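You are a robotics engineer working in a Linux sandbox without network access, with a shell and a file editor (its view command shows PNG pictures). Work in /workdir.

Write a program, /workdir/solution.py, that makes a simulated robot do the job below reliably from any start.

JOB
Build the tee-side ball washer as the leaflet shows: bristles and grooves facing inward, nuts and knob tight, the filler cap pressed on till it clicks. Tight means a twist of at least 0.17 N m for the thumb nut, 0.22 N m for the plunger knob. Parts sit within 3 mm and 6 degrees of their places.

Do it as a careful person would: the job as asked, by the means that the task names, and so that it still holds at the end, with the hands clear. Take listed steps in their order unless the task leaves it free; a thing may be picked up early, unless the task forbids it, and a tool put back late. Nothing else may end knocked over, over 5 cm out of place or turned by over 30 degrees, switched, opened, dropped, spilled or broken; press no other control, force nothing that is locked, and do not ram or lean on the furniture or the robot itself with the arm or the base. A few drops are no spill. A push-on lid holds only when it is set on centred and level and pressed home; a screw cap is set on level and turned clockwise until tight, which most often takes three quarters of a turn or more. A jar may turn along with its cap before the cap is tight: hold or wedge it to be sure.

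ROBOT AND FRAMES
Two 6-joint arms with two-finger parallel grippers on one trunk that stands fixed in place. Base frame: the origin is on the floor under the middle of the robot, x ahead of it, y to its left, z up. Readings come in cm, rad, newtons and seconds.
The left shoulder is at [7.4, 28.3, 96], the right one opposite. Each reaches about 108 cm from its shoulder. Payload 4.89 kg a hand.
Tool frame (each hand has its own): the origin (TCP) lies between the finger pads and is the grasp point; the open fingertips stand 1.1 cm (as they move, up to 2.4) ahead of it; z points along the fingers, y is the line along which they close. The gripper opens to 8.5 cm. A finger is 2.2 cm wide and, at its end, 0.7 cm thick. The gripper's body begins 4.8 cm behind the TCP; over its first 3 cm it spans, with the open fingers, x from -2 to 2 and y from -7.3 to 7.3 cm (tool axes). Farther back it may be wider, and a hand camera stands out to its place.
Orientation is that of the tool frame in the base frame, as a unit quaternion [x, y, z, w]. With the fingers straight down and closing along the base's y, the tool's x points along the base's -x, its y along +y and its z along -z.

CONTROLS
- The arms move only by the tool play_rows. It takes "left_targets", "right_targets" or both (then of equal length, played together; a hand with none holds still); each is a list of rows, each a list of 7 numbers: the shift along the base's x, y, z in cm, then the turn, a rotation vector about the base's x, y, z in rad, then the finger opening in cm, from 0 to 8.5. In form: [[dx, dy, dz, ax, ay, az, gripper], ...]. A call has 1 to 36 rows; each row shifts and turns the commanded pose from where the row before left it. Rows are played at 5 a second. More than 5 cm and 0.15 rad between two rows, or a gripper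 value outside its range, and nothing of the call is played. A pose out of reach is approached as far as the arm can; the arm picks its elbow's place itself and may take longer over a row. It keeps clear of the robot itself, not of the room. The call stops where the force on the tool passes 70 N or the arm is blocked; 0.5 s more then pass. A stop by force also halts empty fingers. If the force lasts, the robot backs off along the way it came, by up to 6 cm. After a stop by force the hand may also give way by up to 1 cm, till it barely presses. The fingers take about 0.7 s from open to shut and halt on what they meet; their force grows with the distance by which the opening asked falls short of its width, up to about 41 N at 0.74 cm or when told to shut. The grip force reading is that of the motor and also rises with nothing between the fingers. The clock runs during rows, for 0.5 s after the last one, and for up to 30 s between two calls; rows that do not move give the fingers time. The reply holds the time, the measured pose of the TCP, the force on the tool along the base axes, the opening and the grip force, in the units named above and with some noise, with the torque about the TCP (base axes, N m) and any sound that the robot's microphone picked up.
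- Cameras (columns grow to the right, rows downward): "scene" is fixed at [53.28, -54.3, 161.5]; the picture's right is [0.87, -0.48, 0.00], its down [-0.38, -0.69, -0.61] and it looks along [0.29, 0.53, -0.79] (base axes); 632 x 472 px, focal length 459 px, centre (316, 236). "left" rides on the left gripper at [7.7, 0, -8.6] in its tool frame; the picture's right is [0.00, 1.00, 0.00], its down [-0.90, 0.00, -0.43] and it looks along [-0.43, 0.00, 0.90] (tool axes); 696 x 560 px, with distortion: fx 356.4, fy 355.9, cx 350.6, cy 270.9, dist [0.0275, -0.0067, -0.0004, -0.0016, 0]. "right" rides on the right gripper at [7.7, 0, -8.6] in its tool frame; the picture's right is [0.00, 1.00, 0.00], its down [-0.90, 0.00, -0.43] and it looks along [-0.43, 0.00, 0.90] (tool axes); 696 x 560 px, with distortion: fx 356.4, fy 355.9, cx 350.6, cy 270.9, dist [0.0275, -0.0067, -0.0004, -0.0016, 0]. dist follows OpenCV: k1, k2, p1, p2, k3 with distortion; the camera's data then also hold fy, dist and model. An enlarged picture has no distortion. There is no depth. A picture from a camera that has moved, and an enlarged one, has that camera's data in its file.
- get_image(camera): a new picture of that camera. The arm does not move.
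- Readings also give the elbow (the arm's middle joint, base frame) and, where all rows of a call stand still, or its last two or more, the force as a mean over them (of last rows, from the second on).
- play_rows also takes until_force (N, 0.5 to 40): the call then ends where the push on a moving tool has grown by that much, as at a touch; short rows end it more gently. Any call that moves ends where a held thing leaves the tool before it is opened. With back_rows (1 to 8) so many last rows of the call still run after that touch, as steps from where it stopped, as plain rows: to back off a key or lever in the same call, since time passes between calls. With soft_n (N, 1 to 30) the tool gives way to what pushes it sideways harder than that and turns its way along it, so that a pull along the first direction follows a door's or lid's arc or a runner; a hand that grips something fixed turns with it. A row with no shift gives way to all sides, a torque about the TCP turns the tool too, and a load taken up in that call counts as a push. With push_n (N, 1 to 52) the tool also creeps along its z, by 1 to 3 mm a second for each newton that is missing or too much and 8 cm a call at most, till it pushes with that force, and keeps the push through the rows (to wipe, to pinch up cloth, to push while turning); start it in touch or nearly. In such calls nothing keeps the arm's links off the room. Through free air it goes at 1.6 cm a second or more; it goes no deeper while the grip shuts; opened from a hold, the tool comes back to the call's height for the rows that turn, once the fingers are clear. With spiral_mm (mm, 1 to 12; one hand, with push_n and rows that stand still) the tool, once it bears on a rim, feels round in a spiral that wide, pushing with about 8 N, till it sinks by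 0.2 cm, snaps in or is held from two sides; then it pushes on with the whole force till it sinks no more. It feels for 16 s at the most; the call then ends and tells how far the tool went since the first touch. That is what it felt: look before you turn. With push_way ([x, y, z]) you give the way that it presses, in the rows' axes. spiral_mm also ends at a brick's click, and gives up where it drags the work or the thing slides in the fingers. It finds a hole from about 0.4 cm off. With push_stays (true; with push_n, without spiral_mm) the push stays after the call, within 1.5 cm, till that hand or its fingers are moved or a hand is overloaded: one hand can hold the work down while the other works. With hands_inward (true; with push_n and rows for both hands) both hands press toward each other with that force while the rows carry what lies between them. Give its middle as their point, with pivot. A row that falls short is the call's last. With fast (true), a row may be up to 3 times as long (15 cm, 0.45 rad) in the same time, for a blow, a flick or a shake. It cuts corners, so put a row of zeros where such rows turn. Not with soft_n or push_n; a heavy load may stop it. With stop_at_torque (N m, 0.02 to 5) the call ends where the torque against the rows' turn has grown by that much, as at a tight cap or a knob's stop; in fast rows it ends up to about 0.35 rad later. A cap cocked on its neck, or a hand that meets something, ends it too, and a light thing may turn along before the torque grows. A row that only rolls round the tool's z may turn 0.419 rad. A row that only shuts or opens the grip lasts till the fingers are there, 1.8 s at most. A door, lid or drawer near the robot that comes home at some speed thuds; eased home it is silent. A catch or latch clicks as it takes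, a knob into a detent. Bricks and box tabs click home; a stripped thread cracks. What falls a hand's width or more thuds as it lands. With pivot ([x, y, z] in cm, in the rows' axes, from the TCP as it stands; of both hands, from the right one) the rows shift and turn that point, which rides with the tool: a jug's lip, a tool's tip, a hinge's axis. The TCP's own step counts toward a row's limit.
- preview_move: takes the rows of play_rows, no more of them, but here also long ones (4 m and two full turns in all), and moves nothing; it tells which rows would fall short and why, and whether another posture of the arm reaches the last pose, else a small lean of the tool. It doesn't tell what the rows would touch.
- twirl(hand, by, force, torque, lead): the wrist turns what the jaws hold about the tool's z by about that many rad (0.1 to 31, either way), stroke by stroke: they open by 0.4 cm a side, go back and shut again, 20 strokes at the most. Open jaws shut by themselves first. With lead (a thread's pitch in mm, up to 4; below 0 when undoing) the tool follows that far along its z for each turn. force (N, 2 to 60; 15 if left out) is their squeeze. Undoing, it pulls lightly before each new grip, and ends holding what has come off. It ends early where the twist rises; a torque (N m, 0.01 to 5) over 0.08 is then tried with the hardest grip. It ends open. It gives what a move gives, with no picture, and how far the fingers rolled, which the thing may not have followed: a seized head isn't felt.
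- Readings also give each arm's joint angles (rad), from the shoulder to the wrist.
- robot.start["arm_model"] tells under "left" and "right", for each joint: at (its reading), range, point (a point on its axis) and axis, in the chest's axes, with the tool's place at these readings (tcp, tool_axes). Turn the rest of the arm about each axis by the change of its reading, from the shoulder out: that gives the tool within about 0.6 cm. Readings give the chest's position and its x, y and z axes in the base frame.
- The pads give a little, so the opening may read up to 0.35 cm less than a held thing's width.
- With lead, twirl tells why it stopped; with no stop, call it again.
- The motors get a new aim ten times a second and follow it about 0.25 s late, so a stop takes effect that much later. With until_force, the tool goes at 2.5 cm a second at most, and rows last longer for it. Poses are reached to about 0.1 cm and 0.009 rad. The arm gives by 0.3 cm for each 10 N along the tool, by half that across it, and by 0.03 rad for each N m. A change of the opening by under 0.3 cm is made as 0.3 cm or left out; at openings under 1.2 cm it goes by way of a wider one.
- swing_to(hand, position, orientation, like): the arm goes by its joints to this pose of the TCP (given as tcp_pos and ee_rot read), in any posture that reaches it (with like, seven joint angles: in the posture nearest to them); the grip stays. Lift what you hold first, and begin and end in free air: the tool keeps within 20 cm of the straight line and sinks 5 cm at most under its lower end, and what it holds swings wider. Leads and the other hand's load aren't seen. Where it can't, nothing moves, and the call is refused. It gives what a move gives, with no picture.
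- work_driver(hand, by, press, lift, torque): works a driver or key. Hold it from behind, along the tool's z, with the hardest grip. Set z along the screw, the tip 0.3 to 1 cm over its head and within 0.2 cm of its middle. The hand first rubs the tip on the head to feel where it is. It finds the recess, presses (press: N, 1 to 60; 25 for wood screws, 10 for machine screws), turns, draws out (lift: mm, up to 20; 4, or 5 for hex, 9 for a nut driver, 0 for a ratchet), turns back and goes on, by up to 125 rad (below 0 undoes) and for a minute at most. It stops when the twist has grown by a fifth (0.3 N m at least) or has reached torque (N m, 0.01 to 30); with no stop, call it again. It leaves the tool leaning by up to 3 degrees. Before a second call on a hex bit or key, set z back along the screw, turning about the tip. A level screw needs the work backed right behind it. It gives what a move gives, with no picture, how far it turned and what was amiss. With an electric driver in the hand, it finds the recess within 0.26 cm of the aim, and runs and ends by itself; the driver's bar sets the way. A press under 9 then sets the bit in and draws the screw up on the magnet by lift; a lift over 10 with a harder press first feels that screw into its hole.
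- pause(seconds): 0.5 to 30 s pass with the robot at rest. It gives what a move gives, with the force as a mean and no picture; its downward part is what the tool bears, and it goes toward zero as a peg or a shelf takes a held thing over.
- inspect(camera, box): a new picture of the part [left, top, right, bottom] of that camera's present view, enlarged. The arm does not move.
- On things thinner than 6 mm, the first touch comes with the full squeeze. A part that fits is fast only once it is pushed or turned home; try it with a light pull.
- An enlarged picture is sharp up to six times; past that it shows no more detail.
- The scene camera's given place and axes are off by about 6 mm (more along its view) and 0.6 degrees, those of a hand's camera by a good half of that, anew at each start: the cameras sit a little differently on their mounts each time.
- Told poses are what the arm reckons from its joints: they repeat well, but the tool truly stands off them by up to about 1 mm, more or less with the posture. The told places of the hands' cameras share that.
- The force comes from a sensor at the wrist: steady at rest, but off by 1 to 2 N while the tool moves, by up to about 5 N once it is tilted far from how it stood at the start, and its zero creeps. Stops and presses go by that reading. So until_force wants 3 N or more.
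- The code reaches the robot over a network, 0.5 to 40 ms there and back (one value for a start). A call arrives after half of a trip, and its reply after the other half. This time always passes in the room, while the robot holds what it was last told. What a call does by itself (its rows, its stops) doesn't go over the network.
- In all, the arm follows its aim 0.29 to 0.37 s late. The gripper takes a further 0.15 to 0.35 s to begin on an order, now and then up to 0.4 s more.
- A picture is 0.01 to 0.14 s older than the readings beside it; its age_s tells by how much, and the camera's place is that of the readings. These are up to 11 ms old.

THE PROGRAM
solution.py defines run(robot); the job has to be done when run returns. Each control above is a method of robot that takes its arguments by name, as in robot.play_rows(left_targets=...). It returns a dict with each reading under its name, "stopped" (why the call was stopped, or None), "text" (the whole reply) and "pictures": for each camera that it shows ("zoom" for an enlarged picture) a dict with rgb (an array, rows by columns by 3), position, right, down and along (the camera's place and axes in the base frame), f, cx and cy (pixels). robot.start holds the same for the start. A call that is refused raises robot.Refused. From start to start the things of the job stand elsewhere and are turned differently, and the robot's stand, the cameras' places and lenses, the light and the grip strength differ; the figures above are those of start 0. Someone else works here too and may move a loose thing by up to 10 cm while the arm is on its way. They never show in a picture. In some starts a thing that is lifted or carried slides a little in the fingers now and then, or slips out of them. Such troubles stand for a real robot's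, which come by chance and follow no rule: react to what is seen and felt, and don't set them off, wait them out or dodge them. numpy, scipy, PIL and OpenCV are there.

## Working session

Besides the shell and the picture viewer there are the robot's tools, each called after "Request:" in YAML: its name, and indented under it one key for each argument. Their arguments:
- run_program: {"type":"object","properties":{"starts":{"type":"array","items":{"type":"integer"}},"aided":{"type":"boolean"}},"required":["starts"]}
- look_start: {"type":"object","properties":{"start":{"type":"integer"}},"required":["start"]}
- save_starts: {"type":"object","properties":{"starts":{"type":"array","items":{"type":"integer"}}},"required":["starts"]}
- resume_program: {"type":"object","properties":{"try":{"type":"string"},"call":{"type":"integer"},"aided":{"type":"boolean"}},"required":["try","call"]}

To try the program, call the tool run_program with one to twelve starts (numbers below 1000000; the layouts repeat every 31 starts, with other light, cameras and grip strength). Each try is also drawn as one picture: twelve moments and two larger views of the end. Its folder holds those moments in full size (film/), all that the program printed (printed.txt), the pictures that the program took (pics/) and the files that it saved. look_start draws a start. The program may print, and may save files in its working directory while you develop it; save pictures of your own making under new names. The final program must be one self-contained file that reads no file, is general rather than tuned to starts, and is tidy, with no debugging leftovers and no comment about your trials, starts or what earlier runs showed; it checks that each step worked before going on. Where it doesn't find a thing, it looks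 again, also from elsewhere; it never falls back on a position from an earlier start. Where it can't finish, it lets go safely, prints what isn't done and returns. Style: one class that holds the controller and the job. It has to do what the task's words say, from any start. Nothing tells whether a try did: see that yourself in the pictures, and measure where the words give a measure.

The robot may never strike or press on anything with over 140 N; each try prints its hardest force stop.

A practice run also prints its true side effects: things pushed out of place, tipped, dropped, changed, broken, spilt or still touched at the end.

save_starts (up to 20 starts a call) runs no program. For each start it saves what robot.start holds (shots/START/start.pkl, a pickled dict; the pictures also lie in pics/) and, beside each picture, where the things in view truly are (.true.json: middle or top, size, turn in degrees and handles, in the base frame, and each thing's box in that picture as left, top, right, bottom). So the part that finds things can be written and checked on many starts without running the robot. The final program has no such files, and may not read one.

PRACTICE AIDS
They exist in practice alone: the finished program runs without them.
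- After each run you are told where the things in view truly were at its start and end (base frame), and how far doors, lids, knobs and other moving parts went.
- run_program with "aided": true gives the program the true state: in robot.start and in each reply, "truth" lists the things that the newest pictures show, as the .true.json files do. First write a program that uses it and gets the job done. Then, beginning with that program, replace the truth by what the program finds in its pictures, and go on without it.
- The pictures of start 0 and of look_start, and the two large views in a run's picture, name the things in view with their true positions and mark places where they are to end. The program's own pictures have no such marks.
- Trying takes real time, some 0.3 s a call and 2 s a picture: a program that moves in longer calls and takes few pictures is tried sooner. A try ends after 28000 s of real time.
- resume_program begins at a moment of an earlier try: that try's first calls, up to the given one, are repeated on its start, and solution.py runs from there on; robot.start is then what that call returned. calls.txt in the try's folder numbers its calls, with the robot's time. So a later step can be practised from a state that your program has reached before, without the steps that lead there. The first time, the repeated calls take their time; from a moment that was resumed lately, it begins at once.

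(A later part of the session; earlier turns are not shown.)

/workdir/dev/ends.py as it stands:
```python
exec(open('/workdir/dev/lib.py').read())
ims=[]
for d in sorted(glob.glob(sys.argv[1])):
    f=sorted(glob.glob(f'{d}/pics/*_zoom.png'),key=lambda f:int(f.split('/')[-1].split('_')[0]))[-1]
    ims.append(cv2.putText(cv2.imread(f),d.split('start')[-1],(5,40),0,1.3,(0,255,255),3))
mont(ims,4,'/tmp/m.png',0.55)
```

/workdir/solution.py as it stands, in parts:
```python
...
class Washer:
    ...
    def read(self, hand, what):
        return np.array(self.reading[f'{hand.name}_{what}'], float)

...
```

Request:
run_program:
  starts: [1074,1071,1073,1076,1077,1080,1081,1082,1083,1084,1118,1136]

```text
start 1074: the program ran to its end; ended at 1785 s after 518 calls; force stops 0; side effects: none; picture: runs/053_start1074/film.png
truly, at the start (base frame, cm): washer tub middle [67.9, 5.4, 81.5], turned -111.0 degrees; brush strip middle [81.1, 37.1, 80.4], turned -120.0 degrees; brush strip middle [78.6, 32.7, 80.4], turned -120.0 degrees; brush strip middle [76.2, 28.4, 80.4], turned -120.0 degrees; brush strip middle [73.7, 24.1, 80.4], turned -120.0 degrees; guide rail middle [74.9, 41.7, 80.4], turned -120.0 degrees; guide rail middle [72.7, 37.8, 80.4], turned -120.0 degrees; ball paddle middle [68.3, 30.0, 82.8], turned -120.0 degrees; lid gasket middle [90.8, 5.1, 74.2], turned 123.0 degrees; washer cover middle [70.0, -14.4, 75.6], turned -72.0 degrees; splash bumper middle [83.7, -28.0, 75.4], turned 137.0 degrees; thumb nut middle [79.3, -42.8, 74.5], turned -41.0 degrees; thumb nut middle [65.5, -35.9, 75.1], turned -85.0 degrees; thumb nut middle [70.6, -45.1, 74.5], turned -40.0 degrees; thumb nut middle [85.6, -42.2, 74.5], turned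 -160.0 degrees; plunger knob middle [100.5, -25.7, 76.0], turned -20.0 degrees
truly, at the end (base frame, cm): washer tub middle [67.9, 5.4, 81.5], turned -111.0 degrees; brush strip middle [65.2, 4.9, 81.2], turned 69.0 degrees; brush strip middle [70.5, 5.8, 81.2], turned -111.0 degrees; brush strip middle [69.6, 3.3, 81.2], turned -111.0 degrees; guide rail middle [69.2, 8.6, 81.2], turned 69.0 degrees; guide rail middle [66.7, 2.3, 81.2], turned -110.0 degrees; ball paddle middle [68.0, 5.5, 83.6], turned -111.0 degrees; lid gasket middle [68.0, 5.3, 86.0], turned -111.0 degrees; washer cover middle [68.0, 5.5, 87.8], turned -111.0 degrees; splash bumper middle [67.9, 5.4, 89.9], turned -113.0 degrees; thumb nut middle [66.1, 12.2, 88.3], turned -12.0 degrees; thumb nut middle [61.9, 1.6, 88.3], turned 4.0 degrees; thumb nut middle [70.4, -0.3, 88.3], turned -31.0 degrees; thumb nut middle [73.6, 7.9, 88.3], turned -104.0 degrees; plunger knob middle [68.0, 5.5, 92.4], turned -48.0 degrees; filler cap middle [64.7, 6.8, 88.5], turned -33.0 degrees
The ball washer is built.

start 1071: the program ran to its end; ended at 2020 s after 565 calls; force stops 0; side effects: none; picture: runs/053_start1071/film.png
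truly, at the start (base frame, cm): washer tub middle [72.3, 9.7, 81.5], turned -9.0 degrees; brush strip middle [82.2, 40.8, 80.4], turned -129.0 degrees; brush strip middle [79.1, 36.9, 80.4], turned -129.0 degrees; brush strip middle [76.0, 33.0, 80.4], turned -129.0 degrees; brush strip middle [72.9, 29.1, 80.4], turned -129.0 degrees; guide rail middle [76.9, 46.3, 80.4], turned -129.0 degrees; guide rail middle [74.1, 42.8, 80.4], turned -129.0 degrees; ball paddle middle [68.4, 35.8, 82.8], turned -129.0 degrees; lid gasket middle [85.2, -14.9, 75.2], turned 71.0 degrees; washer cover middle [68.5, -6.6, 75.6], turned -14.0 degrees; splash bumper middle [76.2, -44.0, 74.4], turned -39.0 degrees; thumb nut middle [72.1, -17.6, 74.5], turned -146.0 degrees; thumb nut middle [70.9, -25.6, 75.5], turned 20.0 degrees; thumb nut middle [62.3, -19.7, 74.5], turned -9.0 degrees; thumb nut middle [87.2, -41.0, 74.5], turned 18.0 degrees; plunger knob middle [87.1, -29.3, 77.0], turned 1.0 degrees
truly, at the end (base frame, cm): washer tub middle [70.6, 4.8, 81.5], turned -9.0 degrees; brush strip middle [68.9, 2.7, 81.2], turned 171.0 degrees; brush strip middle [71.5, 2.3, 81.2], turned 171.0 degrees; brush strip middle [69.7, 7.3, 81.2], turned -9.0 degrees; brush strip middle [72.3, 6.9, 81.2], turned -9.0 degrees; guide rail middle [67.3, 5.4, 81.2], turned 172.0 degrees; guide rail middle [74.0, 4.3, 81.2], turned -9.0 degrees; ball paddle middle [70.6, 4.8, 83.6], turned 172.0 degrees; lid gasket middle [70.7, 4.8, 86.0], turned -9.0 degrees; washer cover middle [70.6, 4.8, 87.8], turned -9.0 degrees; splash bumper middle [70.6, 4.8, 89.9], turned -7.0 degrees; thumb nut middle [66.9, 9.8, 88.3], turned -103.0 degrees; thumb nut middle [64.3, 1.6, 88.3], turned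 33.0 degrees; thumb nut middle [75.6, 8.5, 88.3], turned -11.0 degrees; thumb nut middle [75.6, -0.2, 88.3], turned 18.0 degrees; plunger knob middle [70.6, 4.8, 92.4], turned 7.0 degrees
The ball washer is built.

start 1073: the program ran to its end; ended at 1960 s after 562 calls; force stops 0; side effects: none; picture: runs/053_start1073/film.png
truly, at the start (base frame, cm): washer tub middle [83.2, 8.4, 81.5], turned -50.0 degrees; brush strip middle [78.7, 40.4, 80.4], turned -99.0 degrees; brush strip middle [77.9, 35.5, 80.4], turned -99.0 degrees; brush strip middle [77.1, 30.5, 80.4], turned -99.0 degrees; brush strip middle [76.3, 25.6, 80.4], turned -99.0 degrees; guide rail middle [71.2, 42.6, 80.4], turned -99.0 degrees; guide rail middle [70.5, 38.1, 80.4], turned -99.0 degrees; ball paddle middle [69.1, 29.2, 82.8], turned -99.0 degrees; lid gasket middle [91.4, -12.8, 75.4], turned 154.0 degrees; washer cover middle [65.2, 1.5, 75.6], turned 98.0 degrees; splash bumper middle [74.6, -15.6, 74.4], turned 22.0 degrees; thumb nut middle [66.9, -15.2, 74.5], turned -95.0 degrees; thumb nut middle [83.7, -23.7, 74.5], turned -72.0 degrees; thumb nut middle [76.4, -8.0, 74.5], turned -93.0 degrees; thumb nut middle [108.8, -17.2, 74.5], turned 94.0 degrees; plunger knob middle [72.8, -30.7, 77.0], turned -173.0 degrees
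truly, at the end (base frame, cm): washer tub middle [70.5, 4.3, 81.5], turned -51.0 degrees; brush strip middle [67.9, 3.9, 81.2], turned 129.0 degrees; brush strip middle [69.5, 1.8, 81.2], turned 129.0 degrees; brush strip middle [71.4, 6.8, 81.2], turned -51.0 degrees; brush strip middle [73.1, 4.7, 81.2], turned -51.0 degrees; guide rail middle [68.3, 7.0, 81.2], turned 128.0 degrees; guide rail middle [72.6, 1.7, 81.2], turned -51.0 degrees; ball paddle middle [70.4, 4.4, 83.6], turned -49.0 degrees; lid gasket middle [70.5, 4.4, 86.0], turned -51.0 degrees; washer cover middle [70.5, 4.4, 87.8], turned -51.0 degrees; splash bumper middle [70.5, 4.5, 89.9], turned -49.0 degrees; thumb nut middle [63.6, 6.1, 88.3], turned -97.0 degrees; thumb nut middle [76.7, 3.6, 88.3], turned -156.0 degrees; thumb nut middle [71.1, 10.5, 88.3], turned -171.0 degrees; thumb nut middle [70.8, -2.8, 88.3], turned 74.0 degrees; plunger knob middle [70.5, 4.4, 92.4], turned -171.0 degrees
Trouble: the cover is not where it was
The ball washer is built.

start 1076: the program ran to its end; ended at 1814 s after 529 calls; force stops 0; side effects: none; picture: runs/053_start1076/film.png
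truly, at the start (base frame, cm): washer tub middle [86.7, 0.8, 81.5], turned 155.0 degrees; brush strip middle [83.3, 33.3, 80.4], turned -114.0 degrees; brush strip middle [81.3, 28.7, 80.4], turned -114.0 degrees; brush strip middle [79.2, 24.1, 80.4], turned -114.0 degrees; brush strip middle [77.2, 19.6, 80.4], turned -114.0 degrees; guide rail middle [76.7, 37.3, 80.4], turned -114.0 degrees; guide rail middle [74.9, 33.2, 80.4], turned -114.0 degrees; ball paddle middle [71.2, 25.0, 82.8], turned -114.0 degrees; lid gasket middle [95.7, -17.9, 75.4], turned 31.0 degrees; washer cover middle [79.7, -19.4, 75.6], turned -88.0 degrees; splash bumper middle [89.6, -48.7, 74.4], turned -153.0 degrees; thumb nut middle [64.9, -31.9, 74.5], turned 174.0 degrees; thumb nut middle [72.6, -7.6, 74.5], turned -49.0 degrees; thumb nut middle [72.8, -31.7, 75.5], turned 18.0 degrees; thumb nut middle [69.7, -18.8, 74.5], turned 61.0 degrees; plunger knob middle [79.2, -52.1, 76.0], turned -2.0 degrees
truly, at the end (base frame, cm): washer tub middle [77.1, 4.2, 81.5], turned 135.0 degrees; brush strip middle [77.7, 6.8, 81.2], turned -45.0 degrees; ball paddle middle [77.0, 4.3, 83.6], turned 137.0 degrees; lid gasket middle [77.0, 4.2, 86.0], turned 135.0 degrees; washer cover middle [77.0, 4.2, 87.8], turned 135.0 degrees; splash bumper middle [76.9, 4.2, 89.9], turned 137.0 degrees; thumb nut middle [76.0, 11.2, 88.3], turned -170.0 degrees; thumb nut middle [77.1, -2.0, 88.3], turned -54.0 degrees; thumb nut middle [84.1, 3.2, 88.3], turned 38.0 degrees; thumb nut middle [70.8, 4.2, 88.3], turned 83.0 degrees; plunger knob middle [77.0, 4.3, 92.4], turned 20.0 degrees; filler cap middle [79.5, 6.7, 88.5], turned 149.0 degrees
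The ball washer is built.

start 1077: the program ran to its end; ended at 1778 s after 520 calls; force stops 0; side effects: none; picture: runs/053_start1077/film.png
truly, at the start (base frame, cm): washer tub middle [89.8, 5.4, 81.5], turned 54.0 degrees; brush strip middle [91.1, 35.1, 80.4], turned -130.0 degrees; brush strip middle [87.9, 31.2, 80.4], turned -130.0 degrees; brush strip middle [84.7, 27.4, 80.4], turned -130.0 degrees; brush strip middle [81.5, 23.5, 80.4], turned -130.0 degrees; guide rail middle [85.8, 40.8, 80.4], turned -130.0 degrees; guide rail middle [82.9, 37.3, 80.4], turned -130.0 degrees; ball paddle middle [77.2, 30.4, 82.8], turned -130.0 degrees; lid gasket middle [86.2, -14.4, 75.4], turned -86.0 degrees; washer cover middle [68.7, -0.6, 75.6], turned -114.0 degrees; splash bumper middle [73.1, -14.6, 74.4], turned -122.0 degrees; thumb nut middle [75.1, -45.8, 74.5], turned 171.0 degrees; thumb nut middle [70.0, -43.2, 74.5], turned 111.0 degrees; thumb nut middle [83.2, -43.6, 74.5], turned -73.0 degrees; thumb nut middle [81.2, -33.5, 75.5], turned 121.0 degrees; plunger knob middle [95.8, -37.6, 76.0], turned 102.0 degrees
truly, at the end (base frame, cm): washer tub middle [73.1, 4.3, 81.5], turned 72.0 degrees; brush strip middle [74.9, 2.3, 81.2], turned -108.0 degrees; brush strip middle [75.7, 4.8, 81.2], turned -108.0 degrees; brush strip middle [70.5, 3.8, 81.2], turned 72.0 degrees; brush strip middle [71.3, 6.3, 81.2], turned 72.0 degrees; guide rail middle [72.1, 1.1, 81.2], turned -108.0 degrees; guide rail middle [74.1, 7.5, 81.2], turned 71.0 degrees; ball paddle middle [73.1, 4.3, 83.6], turned 74.0 degrees; lid gasket middle [73.1, 4.3, 86.0], turned 72.0 degrees; washer cover middle [73.0, 4.2, 87.8], turned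 72.0 degrees; splash bumper middle [73.2, 4.2, 89.9], turned -108.0 degrees; thumb nut middle [67.6, 1.5, 88.3], turned -159.0 degrees; thumb nut middle [70.3, 9.9, 88.3], turned 128.0 degrees; thumb nut middle [78.9, 8.5, 88.3], turned -55.0 degrees; thumb nut middle [75.3, -2.4, 88.3], turned 127.0 degrees; plunger knob middle [73.1, 4.3, 92.4], turned 110.0 degrees
The ball washer is built.

start 1080: the program ran to its end; ended at 1777 s after 534 calls; force stops 0; side effects: none; picture: runs/053_start1080/film.png
truly, at the start (base frame, cm): washer tub middle [85.7, 10.8, 81.5], turned 3.0 degrees; brush strip middle [84.6, 37.3, 80.4], turned -90.0 degrees; brush strip middle [84.6, 32.3, 80.4], turned -90.0 degrees; brush strip middle [84.6, 27.3, 80.4], turned -90.0 degrees; brush strip middle [84.6, 22.3, 80.4], turned -90.0 degrees; guide rail middle [77.0, 38.4, 80.4], turned -90.0 degrees; guide rail middle [77.0, 33.9, 80.4], turned -90.0 degrees; ball paddle middle [76.9, 24.9, 82.8], turned -90.0 degrees; lid gasket middle [90.3, -5.8, 74.9], turned -25.0 degrees; washer cover middle [69.2, -12.1, 75.6], turned -169.0 degrees; splash bumper middle [64.6, -23.2, 75.2], turned -171.0 degrees; thumb nut middle [72.0, 4.0, 74.5], turned -141.0 degrees; thumb nut middle [60.9, -30.3, 74.5], turned 123.0 degrees; thumb nut middle [86.7, -34.4, 75.5], turned 5.0 degrees; thumb nut middle [97.6, -20.6, 74.5], turned -94.0 degrees; plunger knob middle [101.2, -34.4, 76.0], turned 64.0 degrees
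truly, at the end (base frame, cm): washer tub middle [70.2, 5.1, 81.5], turned -17.0 degrees; brush strip middle [68.3, 3.3, 81.2], turned 163.0 degrees; guide rail middle [66.9, 6.1, 81.2], turned 163.0 degrees; ball paddle middle [70.2, 5.1, 83.6], turned -16.0 degrees; lid gasket middle [70.2, 5.1, 86.0], turned -17.0 degrees; washer cover middle [70.2, 5.2, 87.8], turned -17.0 degrees; splash bumper middle [70.2, 5.1, 89.9], turned 163.0 degrees; thumb nut middle [63.5, 2.7, 88.3], turned 168.0 degrees; thumb nut middle [67.3, 10.6, 88.3], turned 120.0 degrees; thumb nut middle [75.7, 8.1, 88.3], turned 23.0 degrees; thumb nut middle [74.5, -0.6, 88.3], turned -10.0 degrees; plunger knob middle [70.2, 5.2, 92.4], turned 79.0 degrees; filler cap middle [69.2, 1.8, 88.5], turned 117.0 degrees
The ball washer is built.

start 1081: the program ran to its end; ended at 1949 s after 581 calls; force stops 0; side effects: none; picture: runs/053_start1081/film.png
truly, at the start (base frame, cm): washer tub middle [90.8, 8.7, 81.5], turned -19.0 degrees; brush strip middle [82.9, 39.6, 80.4], turned -100.0 degrees; brush strip middle [82.0, 34.7, 80.4], turned -100.0 degrees; brush strip middle [81.1, 29.8, 80.4], turned -100.0 degrees; brush strip middle [80.2, 24.8, 80.4], turned -100.0 degrees; guide rail middle [75.5, 41.9, 80.4], turned -100.0 degrees; guide rail middle [74.7, 37.5, 80.4], turned -100.0 degrees; ball paddle middle [73.1, 28.6, 82.8], turned -100.0 degrees; lid gasket middle [91.1, -16.3, 75.3], turned -39.0 degrees; washer cover middle [68.6, -4.4, 75.6], turned 6.0 degrees; splash bumper middle [60.0, -16.4, 74.4], turned 94.0 degrees; thumb nut middle [75.6, -15.8, 74.5], turned 151.0 degrees; thumb nut middle [70.3, -15.0, 74.5], turned -42.0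 degrees; thumb nut middle [71.6, -42.9, 74.5], turned -59.0 degrees; thumb nut middle [81.3, -41.8, 74.5], turned -72.0 degrees; plunger knob middle [78.6, -48.0, 76.0], turned -141.0 degrees
truly, at the end (base frame, cm): washer tub middle [73.7, -0.2, 81.5], turned -28.0 degrees; brush strip middle [71.4, -1.6, 81.2], turned 152.0 degrees; brush strip middle [73.8, -2.9, 81.2], turned 152.0 degrees; brush strip middle [73.6, 2.5, 81.2], turned -28.0 degrees; brush strip middle [76.0, 1.2, 81.2], turned -28.0 degrees; guide rail middle [70.6, 1.4, 81.2], turned 151.0 degrees; guide rail middle [76.7, -1.9, 81.2], turned -28.0 degrees; ball paddle middle [73.7, -0.2, 83.6], turned -27.0 degrees; lid gasket middle [73.7, -0.2, 86.0], turned -29.0 degrees; washer cover middle [73.8, -0.1, 87.8], turned -28.0 degrees; splash bumper middle [73.7, -0.2, 89.9], turned 153.0 degrees; thumb nut middle [66.7, -1.2, 88.3], turned 160.0 degrees; thumb nut middle [76.7, -6.6, 88.3], turned -38.0 degrees; thumb nut middle [79.6, 1.6, 88.3], turned -55.0 degrees; thumb nut middle [71.9, 5.7, 88.3], turned -100.0 degrees; plunger knob middle [73.7, -0.2, 92.4], turned -142.0 degrees
Trouble: the filler cap is not where it was
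The ball washer is built.

start 1082: the program ran to its end; ended at 1958 s after 595 calls; force stops 0; side effects: none; picture: runs/053_start1082/film.png
truly, at the start (base frame, cm): washer tub middle [78.5, 16.3, 81.5], turned -42.0 degrees; brush strip middle [84.1, 50.8, 80.4], turned -62.0 degrees; brush strip middle [86.5, 46.4, 80.4], turned -62.0 degrees; brush strip middle [88.8, 42.0, 80.4], turned -62.0 degrees; brush strip middle [91.1, 37.6, 80.4], turned -62.0 degrees; guide rail middle [76.9, 48.1, 80.4], turned -62.0 degrees; guide rail middle [79.0, 44.2, 80.4], turned -62.0 degrees; ball paddle middle [83.2, 36.2, 82.8], turned -62.0 degrees; lid gasket middle [92.9, -13.1, 75.2], turned -107.0 degrees; washer cover middle [70.3, -3.6, 75.6], turned -88.0 degrees; splash bumper middle [64.1, -32.9, 74.4], turned 111.0 degrees; thumb nut middle [81.6, -35.5, 74.5], turned -136.0 degrees; thumb nut middle [74.3, -34.6, 74.5], turned 56.0 degrees; thumb nut middle [64.7, 9.5, 74.5], turned -162.0 degrees; thumb nut middle [74.3, -28.9, 74.8], turned 170.0 degrees; plunger knob middle [98.5, 8.6, 76.0], turned 81.0 degrees
truly, at the end (base frame, cm): washer tub middle [78.5, 16.3, 81.5], turned -42.0 degrees; brush strip middle [75.9, 15.5, 81.2], turned 138.0 degrees; brush strip middle [77.9, 13.7, 81.2], turned 138.0 degrees; brush strip middle [79.1, 19.0, 81.2], turned -42.0 degrees; brush strip middle [81.1, 17.1, 81.2], turned -42.0 degrees; guide rail middle [75.9, 18.6, 81.2], turned 138.0 degrees; guide rail middle [81.0, 14.1, 81.2], turned -43.0 degrees; ball paddle middle [78.5, 16.3, 83.6], turned -40.0 degrees; lid gasket middle [78.6, 16.4, 86.0], turned -43.0 degrees; washer cover middle [78.5, 16.3, 87.8],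 turned -42.0 degrees; splash bumper middle [78.4, 16.3, 89.9], turned 140.0 degrees; thumb nut middle [78.2, 22.6, 88.3], turned -165.0 degrees; thumb nut middle [71.5, 17.1, 88.3], turned 79.0 degrees; thumb nut middle [84.7, 16.6, 88.3], turned -177.0 degrees; thumb nut middle [79.9, 9.4, 88.3], turned -55.0 degrees; plunger knob middle [78.4, 16.3, 92.4], turned 135.0 degrees
Trouble: the cover is not where it was
The ball washer is built.

start 1083: the program ran to its end; ended at 1887 s after 543 calls; force stops 0; side effects: none; picture: runs/053_start1083/film.png
truly, at the start (base frame, cm): washer tub middle [71.3, -0.4, 81.5], turned -169.0 degrees; brush strip middle [90.7, 40.3, 80.4], turned -69.0 degrees; brush strip middle [92.5, 35.6, 80.4], turned -69.0 degrees; brush strip middle [94.3, 30.9, 80.4], turned -69.0 degrees; brush strip middle [96.1, 26.3, 80.4], turned -69.0 degrees; guide rail middle [83.2, 38.4, 80.4], turned -69.0 degrees; guide rail middle [84.8, 34.2, 80.4], turned -69.0 degrees; ball paddle middle [88.1, 25.8, 82.8], turned -69.0 degrees; lid gasket middle [93.1, -14.6, 74.9], turned 117.0 degrees; washer cover middle [92.7, 8.1, 75.6], turned 94.0 degrees; splash bumper middle [62.2, -33.6, 74.4], turned 108.0 degrees; thumb nut middle [75.0, -45.2, 74.5], turned -178.0 degrees; thumb nut middle [88.0, -30.4, 75.5], turned -54.0 degrees; thumb nut middle [65.7, -17.8, 74.5], turned -54.0 degrees; thumb nut middle [80.4, -43.7, 74.5], turned -101.0 degrees; plunger knob middle [102.5, -39.8, 76.0], turned 88.0 degrees
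truly, at the end (base frame, cm): washer tub middle [71.3, -0.4, 81.5], turned -169.0 degrees; brush strip middle [72.2, 2.2, 81.2], turned 11.0 degrees; brush strip middle [69.5, 1.7, 81.2], turned 11.0 degrees; brush strip middle [73.1, -2.4, 81.2], turned -169.0 degrees; brush strip middle [70.4, -2.9, 81.2], turned -169.0 degrees; guide rail middle [74.6, 0.3, 81.2], turned 11.0 degrees; guide rail middle [67.9, -1.0, 81.2], turned -170.0 degrees; lid gasket middle [71.2, -0.3, 86.0], turned -169.0 degrees; washer cover middle [71.2, -0.4, 87.8], turned -169.0 degrees; splash bumper middle [71.1, -0.4, 89.9], turned -171.0 degrees; thumb nut middle [64.9, 2.7, 88.3], turned -165.0 degrees; thumb nut middle [76.4, -3.8, 88.3], turned -46.0 degrees; thumb nut middle [76.1, 4.8, 88.3], turned -42.0 degrees; thumb nut middle [67.8, -5.5, 88.3], turned -87.0 degrees; plunger knob middle [71.2, -0.4, 92.4], turned 58.0 degrees; filler cap middle [70.5, 3.1, 88.5], turned 132.0 degrees
Trouble: the gasket cannot be put in as it is held
Trouble: the gasket cannot be put in as it is held
The ball washer is built.

start 1084: the program ran to its end; ended at 2002 s after 591 calls; force stops 0; side effects: none; picture: runs/053_start1084/film.png
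truly, at the start (base frame, cm): washer tub middle [88.9, 6.8, 81.5], turned -145.0 degrees; brush strip middle [89.2, 42.4, 80.4], turned -81.0 degrees; brush strip middle [90.0, 37.5, 80.4], turned -81.0 degrees; brush strip middle [90.8, 32.6, 80.4], turned -81.0 degrees; brush strip middle [91.6, 27.6, 80.4], turned -81.0 degrees; guide rail middle [81.5, 42.2, 80.4], turned -81.0 degrees; guide rail middle [82.2, 37.8, 80.4], turned -81.0 degrees; ball paddle middle [83.7, 28.9, 82.8], turned -81.0 degrees; lid gasket middle [85.8, -12.9, 75.4], turned -79.0 degrees; washer cover middle [68.0, -5.9, 75.6], turned 26.0 degrees; splash bumper middle [61.4, -34.6, 74.4], turned 130.0 degrees; thumb nut middle [105.2, -36.6, 74.5], turned -128.0 degrees; thumb nut middle [80.5, -42.1, 74.5], turned 145.0 degrees; thumb nut middle [83.5, -31.3, 75.5], turned 125.0 degrees; thumb nut middle [88.9, -40.4, 74.5], turned -161.0 degrees; plunger knob middle [97.2, -13.3, 76.0], turned -17.0 degrees
truly, at the end (base frame, cm): washer tub middle [73.0, 3.9, 81.5], turned -141.0 degrees; brush strip middle [72.6, 6.6, 81.2], turned 39.0 degrees; brush strip middle [70.5, 4.9, 81.2], turned 39.0 degrees; brush strip middle [75.6, 3.0, 81.2], turned -141.0 degrees; brush strip middle [73.5, 1.3, 81.2], turned -141.0 degrees; guide rail middle [75.6, 6.1, 81.2], turned 39.0 degrees; guide rail middle [70.3, 1.8, 81.2], turned -141.0 degrees; ball paddle middle [72.9, 3.9, 83.6], turned 40.0 degrees; lid gasket middle [73.1, 3.9, 86.0], turned -141.0 degrees; washer cover middle [73.1, 3.8, 87.8], turned -141.0 degrees; splash bumper middle [73.0, 3.7, 89.9], turned -142.0 degrees; thumb nut middle [66.0, 3.6, 88.3], turned -125.0 degrees; thumb nut middle [72.4, -2.3,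 88.3], turned -177.0 degrees; thumb nut middle [74.8, 10.8, 88.3], turned 133.0 degrees; thumb nut middle [79.2, 3.3, 88.3], turned -107.0 degrees; plunger knob middle [73.0, 3.8, 92.4], turned -117.0 degrees
Trouble: the thumb nut is not where it was
The ball washer is built.

start 1118: the program ran to its end; ended at 2078 s after 603 calls; force stops 0; side effects: none; picture: runs/053_start1118/film.png
truly, at the start (base frame, cm): washer tub middle [88.1, 13.6, 81.5], turned 15.0 degrees; brush strip middle [79.0, 43.6, 80.4], turned -91.0 degrees; brush strip middle [78.9, 38.6, 80.4], turned -91.0 degrees; brush strip middle [78.8, 33.6, 80.4], turned -91.0 degrees; brush strip middle [78.7, 28.6, 80.4], turned -91.0 degrees; guide rail middle [71.3, 44.8, 80.4], turned -91.0 degrees; guide rail middle [71.3, 40.3, 80.4], turned -91.0 degrees; ball paddle middle [71.1, 31.3, 82.8], turned -91.0 degrees; lid gasket middle [95.7, -9.7, 75.4], turned -95.0 degrees; washer cover middle [74.8, -7.3, 75.6], turned -139.0 degrees; splash bumper middle [86.8, -23.8, 75.4], turned 164.0 degrees; thumb nut middle [73.3, 19.2, 74.5], turned 52.0 degrees; thumb nut middle [67.6, -38.3, 74.5], turned 29.0 degrees; thumb nut middle [71.0, -26.3, 75.5], turned 141.0 degrees; thumb nut middle [94.8, -30.4, 75.1], turned -127.0 degrees; plunger knob middle [101.7, 7.2, 76.0], turned 12.0 degrees
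truly, at the end (base frame, cm): washer tub middle [75.3, 1.0, 81.5], turned -19.0 degrees; brush strip middle [73.4, -0.8, 81.2], turned 161.0 degrees; brush strip middle [75.9, -1.7, 81.2], turned 161.0 degrees; brush strip middle [74.9, 3.6, 81.2], turned -19.0 degrees; brush strip middle [77.4, 2.7, 81.2], turned -19.0 degrees; guide rail middle [72.1, 2.0, 81.2], turned 161.0 degrees; guide rail middle [78.6, -0.1, 81.2], turned -19.0 degrees; ball paddle middle [75.5, 1.0, 83.6], turned -17.0 degrees; lid gasket middle [75.3, 0.9, 86.0], turned -19.0 degrees; washer cover middle [75.4, 1.1, 87.8], turned -19.0 degrees; splash bumper middle [75.4, 1.0, 89.9], turned 162.0 degrees; thumb nut middle [72.6, 6.6, 88.3], turned 21.0 degrees; thumb nut middle [80.9, 3.7, 88.3], turned 39.0 degrees; thumb nut middle [68.6, -1.1, 88.3], turned 157.0 degrees; thumb nut middle [79.4, -4.9, 88.3], turned -160.0 degrees; plunger knob middle [75.5, 1.0, 92.4], turned -26.0 degrees
Trouble: the thumb nut is not where it was
The ball washer is built.

start 1136: the program ran to its end; ended at 1781 s after 516 calls; force stops 0; side effects: none; picture: runs/053_start1136/film.png
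truly, at the start (base frame, cm): washer tub middle [67.9, 5.4, 81.5], turned -111.0 degrees; brush strip middle [81.1, 37.1, 80.4], turned -120.0 degrees; brush strip middle [78.6, 32.7, 80.4], turned -120.0 degrees; brush strip middle [76.2, 28.4, 80.4], turned -120.0 degrees; brush strip middle [73.7, 24.1, 80.4], turned -120.0 degrees; guide rail middle [74.9, 41.7, 80.4], turned -120.0 degrees; guide rail middle [72.7, 37.8, 80.4], turned -120.0 degrees; ball paddle middle [68.3, 30.0, 82.8], turned -120.0 degrees; lid gasket middle [90.8, 5.1, 74.2], turned 123.0 degrees; washer cover middle [70.0, -14.4, 75.6], turned -72.0 degrees; splash bumper middle [83.7, -28.0, 75.4], turned 137.0 degrees; thumb nut middle [79.3, -42.8, 74.5], turned -41.0 degrees; thumb nut middle [65.5, -35.9, 75.1], turned -85.0 degrees; thumb nut middle [70.6, -45.1, 74.5], turned -40.0 degrees; thumb nut middle [85.6, -42.2, 74.5], turned -160.0 degrees; plunger knob middle [100.5, -25.7, 76.0], turned -20.0 degrees
truly, at the end (base frame, cm): washer tub middle [67.9, 5.4, 81.5], turned -111.0 degrees; brush strip middle [66.2, 7.5, 81.2], turned 69.0 degrees; brush strip middle [65.2, 5.0, 81.2], turned 69.0 degrees; brush strip middle [70.5, 5.8, 81.2], turned -111.0 degrees; brush strip middle [69.5, 3.4, 81.2], turned -111.0 degrees; guide rail middle [69.1, 8.6, 81.2], turned 69.0 degrees; ball paddle middle [67.9, 5.5, 83.6], turned -110.0 degrees; lid gasket middle [67.9, 5.4, 86.0], turned -110.0 degrees; washer cover middle [67.9, 5.4, 87.8], turned -111.0 degrees; splash bumper middle [67.9, 5.5, 89.9], turned -112.0 degrees; thumb nut middle [66.0, 12.2, 88.3], turned -14.0 degrees; thumb nut middle [61.9, 1.6, 88.3], turned 2.0 degrees; thumb nut middle [70.4, -0.3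, 88.3], turned -29.0 degrees; thumb nut middle [73.6, 7.9, 88.3], turned -153.0 degrees; plunger knob middle [67.9, 5.5, 92.4], turned -75.0 degrees; filler cap middle [64.6, 6.7, 88.5], turned -33.0 degrees
The ball washer is built.
```

```bash
cd /workdir; cmp solution.py dev/solution_053.py && echo same; wc -l solution.py; python dev/ends.py 'runs/053*'; ls runs | tail -15
```

```text
same
2194 solution.py
051_start1125
052_start1025
052_start1043
053_start1071
053_start1073
053_start1074
053_start1076
053_start1077
053_start1080
053_start1081
053_start1082
053_start1083
053_start1084
053_start1118
053_start1136
```

View /tmp/m.png

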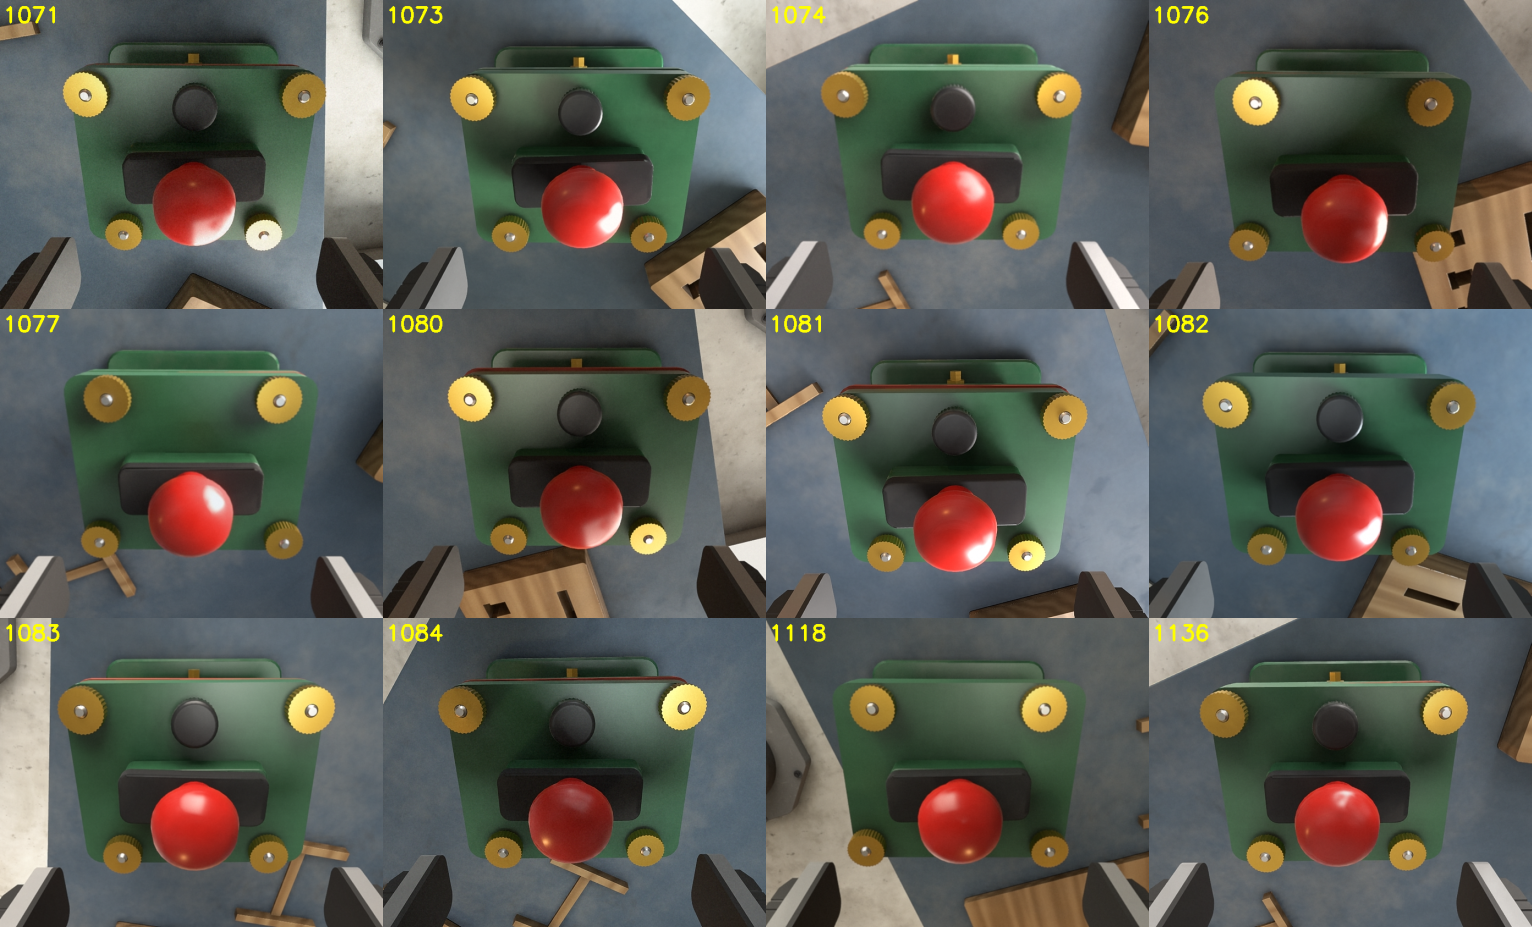

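```bash
cd /workdir; cat dev/ends.py; cat dev/w2.py; ls runs/053_start1071 runs/053_start1071/film; tail -20 runs/053_start1071/printed.txt
```

```text
exec(open('/workdir/dev/lib.py').read())
ims=[]
for d in sorted(glob.glob(sys.argv[1])):
    f=sorted(glob.glob(f'{d}/pics/*_zoom.png'),key=lambda f:int(f.split('/')[-1].split('_')[0]))[-1]
    ims.append(cv2.putText(cv2.imread(f),d.split('start')[-1],(5,40),0,1.3,(0,255,255),3))
mont(ims,4,'/tmp/m.png',0.55)
from lib import *
ims=[]
for spec in sys.argv[1:]:
    s,a,b=spec.split(':'); run=glob.glob(f'/workdir/runs/*{s}')[-1] if '_' not in s else '/workdir/runs/'+s
    calls=[int(l.split()[0]) for l in open(f'{run}/calls.txt') if l.split()[-1]=='inspect']
    for n in [c for c in calls if int(a)<=c<=int(b)]:
        p=loadpic(picfile(run,n)); im=p['rgb'][:,:,::-1].copy()
        im=cv2.resize(im,(260,208),interpolation=cv2.INTER_AREA); cv2.putText(im,s[-4:]+' '+str(n),(3,16),0,.55,(0,255,255),2); ims.append(im)
mont(ims,7,'/tmp/m.png'); print(len(ims))
runs/053_start1071:
calls.txt
film
film.png
pics
printed.txt
solution.py

runs/053_start1071/film:
00_0s.png
01_42s.png
02_120s.png
03_179s.png
04_262s.png
05_369s.png
06_477s.png
07_706s.png
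08_1076s.png
09_1399s.png
10_1719s.png
11_2020s.png
The ball washer is built.
```

```bash
cd /workdir/dev; python w2.py 053_start1077:440:520 053_start1118:520:603
```

```text
40
```

View /tmp/m.png

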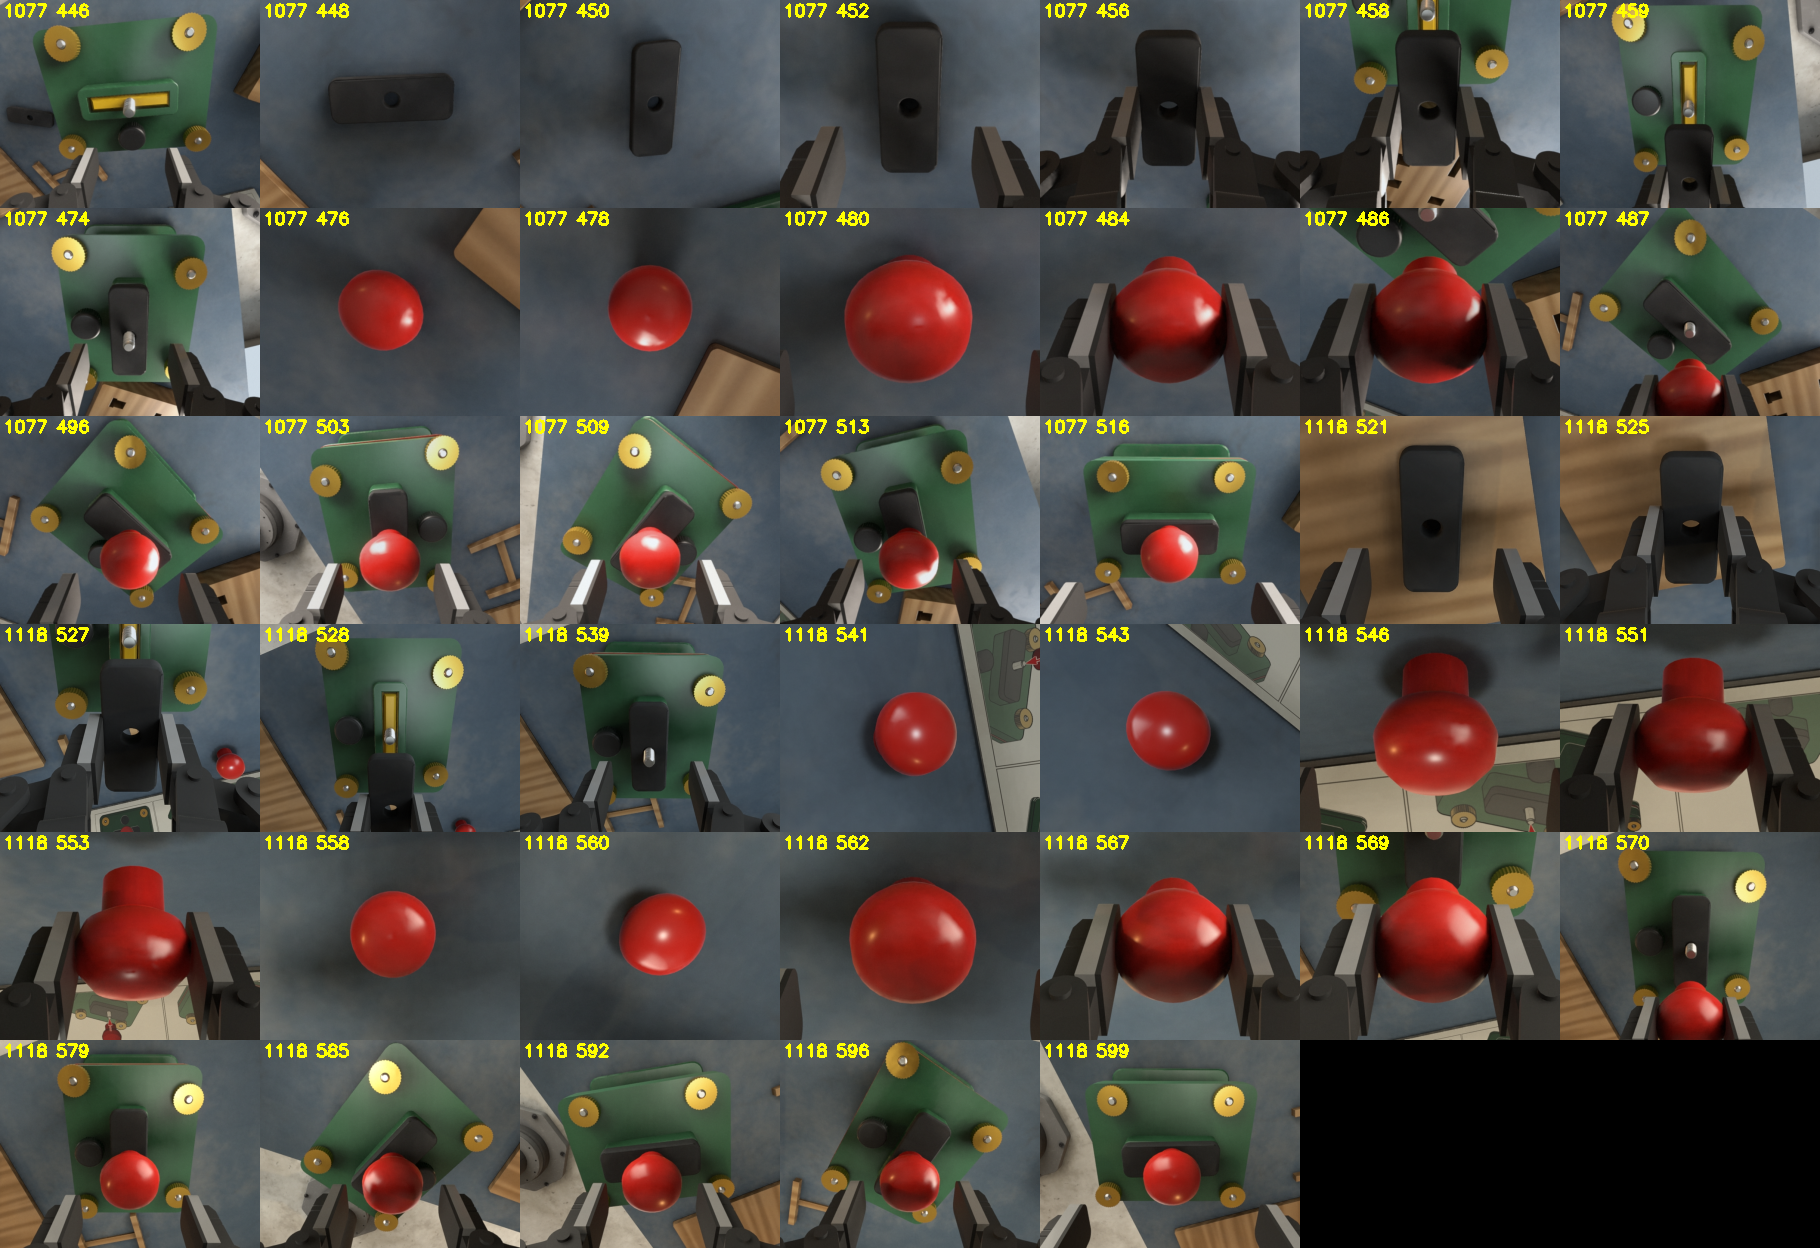

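```bash
cd /workdir; python -c "import ast;t=ast.parse(open('solution.py').read());print([(type(n).__name__,getattr(n,'name','')) for n in t.body if isinstance(n,(ast.ClassDef,ast.FunctionDef))])"; grep -n -i -E "open\(|pickle|imwrite|np\.save|np\.load|truth|trial|debug|start [0-9]|earlier run|TODO" solution.py; grep -n "^import\|^from" solution.py; grep -c "print(" solution.py; cmp solution.py runs/053_start1071/solution.py && echo identical-to-last-run; for d in runs/053*; do echo "$d: $(tr '\n' '|' < $d/printed.txt)"; done
```

```text
[('FunctionDef', 'pose'), ('FunctionDef', 'level'), ('FunctionDef', 'unit'), ('FunctionDef', 'frame'), ('FunctionDef', 'inverse'), ('FunctionDef', 'apply'), ('FunctionDef', 'shifted'), ('FunctionDef', 'turned'), ('FunctionDef', 'turn_between'), ('FunctionDef', 'angle'), ('FunctionDef', 'swing'), ('FunctionDef', 'yaw_of'), ('FunctionDef', 'oblong'), ('FunctionDef', 'circle'), ('FunctionDef', 'ring'), ('FunctionDef', 'edge_samples'), ('FunctionDef', 'convex'), ('FunctionDef', 'skin'), ('FunctionDef', 'loft'), ('FunctionDef', 'prism'), ('FunctionDef', 'lathe'), ('FunctionDef', 'filler'), ('FunctionDef', 'mouth'), ('FunctionDef', 'moved'), ('FunctionDef', 'model'), ('FunctionDef', 'mirrored'), ('FunctionDef', 'tipped'), ('FunctionDef', 'lying'), ('FunctionDef', 'grip'), ('FunctionDef', 'part'), ('FunctionDef', 'make_view'), ('FunctionDef', 'camera_of'), ('FunctionDef', 'project'), ('FunctionDef', 'rays'), ('FunctionDef', 'sample'), ('FunctionDef', 'in_picture'), ('FunctionDef', 'screened'), ('FunctionDef', 'visible_edges'), ('FunctionDef', 'find_edges'), ('FunctionDef', 'fit'), ('FunctionDef', 'ramp'), ('FunctionDef', 'bench_colour'), ('FunctionDef', 'colours_of'), ('FunctionDef', 'paint'), ('FunctionDef', 'blocked'), ('FunctionDef', 'contrast_template'),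 ('FunctionDef', 'cell_place'), ('FunctionDef', 'place_cell'), ('FunctionDef', 'plan_map'), ('FunctionDef', 'largest_region'), ('FunctionDef', 'morph'), ('FunctionDef', 'surroundings'), ('FunctionDef', 'coloured'), ('FunctionDef', 'resting'), ('FunctionDef', 'sightings'), ('FunctionDef', 'silhouette_search'), ('FunctionDef', 'attitudes'), ('FunctionDef', 'same_colour'), ('FunctionDef', 'recognise'), ('FunctionDef', 'colour_share'), ('FunctionDef', 'glimpses'), ('FunctionDef', 'settled'), ('FunctionDef', 'apart'), ('FunctionDef', 'distinct'), ('FunctionDef', 'posture'), ('FunctionDef', 'elbow_of'), ('FunctionDef', 'roll_of'), ('FunctionDef', 'rolled'), ('FunctionDef', 'fingertip'), ('FunctionDef', 'gripper_boxes'), ('FunctionDef', 'box_distance'), ('FunctionDef', 'rod_distance'), ('FunctionDef', 'own_room'), ('FunctionDef', 'reaches'), ('FunctionDef', 'clearance'), ('FunctionDef', 'load_clearance'), ('FunctionDef', 'glide'), ('FunctionDef', 'line'), ('FunctionDef', 'drawn_in'), ('FunctionDef', 'grasps'), ('FunctionDef', 'forms'), ('FunctionDef', 'gripped'), ('FunctionDef', 'set_down_attitudes'), ('FunctionDef', 'propped'), ('FunctionDef', 'retaking'), ('FunctionDef', 'jaw_room'), ('FunctionDef', 'way_in'), ('FunctionDef', 'picks'), ('FunctionDef', 'dragging'), ('FunctionDef', 'placing'), ('FunctionDef', 'parking'), ('FunctionDef', 'footprint'), ('ClassDef', 'Washer'), ('FunctionDef', 'run')]
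7:from contextlib import suppress
8:from itertools import product
9:from types import SimpleNamespace as Record
11:import cv2
12:import numpy as np
13:from scipy.ndimage import gaussian_filter1d, label
14:from scipy.spatial import ConvexHull
15:from scipy.spatial.transform import Rotation
8
identical-to-last-run
runs/053_start1071: The ball washer is built.|
runs/053_start1073: Trouble: the cover is not where it was|The ball washer is built.|
runs/053_start1074: The ball washer is built.|
runs/053_start1076: The ball washer is built.|
runs/053_start1077: The ball washer is built.|
runs/053_start1080: The ball washer is built.|
runs/053_start1081: Trouble: the filler cap is not where it was|The ball washer is built.|
runs/053_start1082: Trouble: the cover is not where it was|The ball washer is built.|
runs/053_start1083: Trouble: the gasket cannot be put in as it is held|Trouble: the gasket cannot be put in as it is held|The ball washer is built.|
runs/053_start1084: Trouble: the thumb nut is not where it was|The ball washer is built.|
runs/053_start1118: Trouble: the thumb nut is not where it was|The ball washer is built.|
runs/053_start1136: The ball washer is built.|
```

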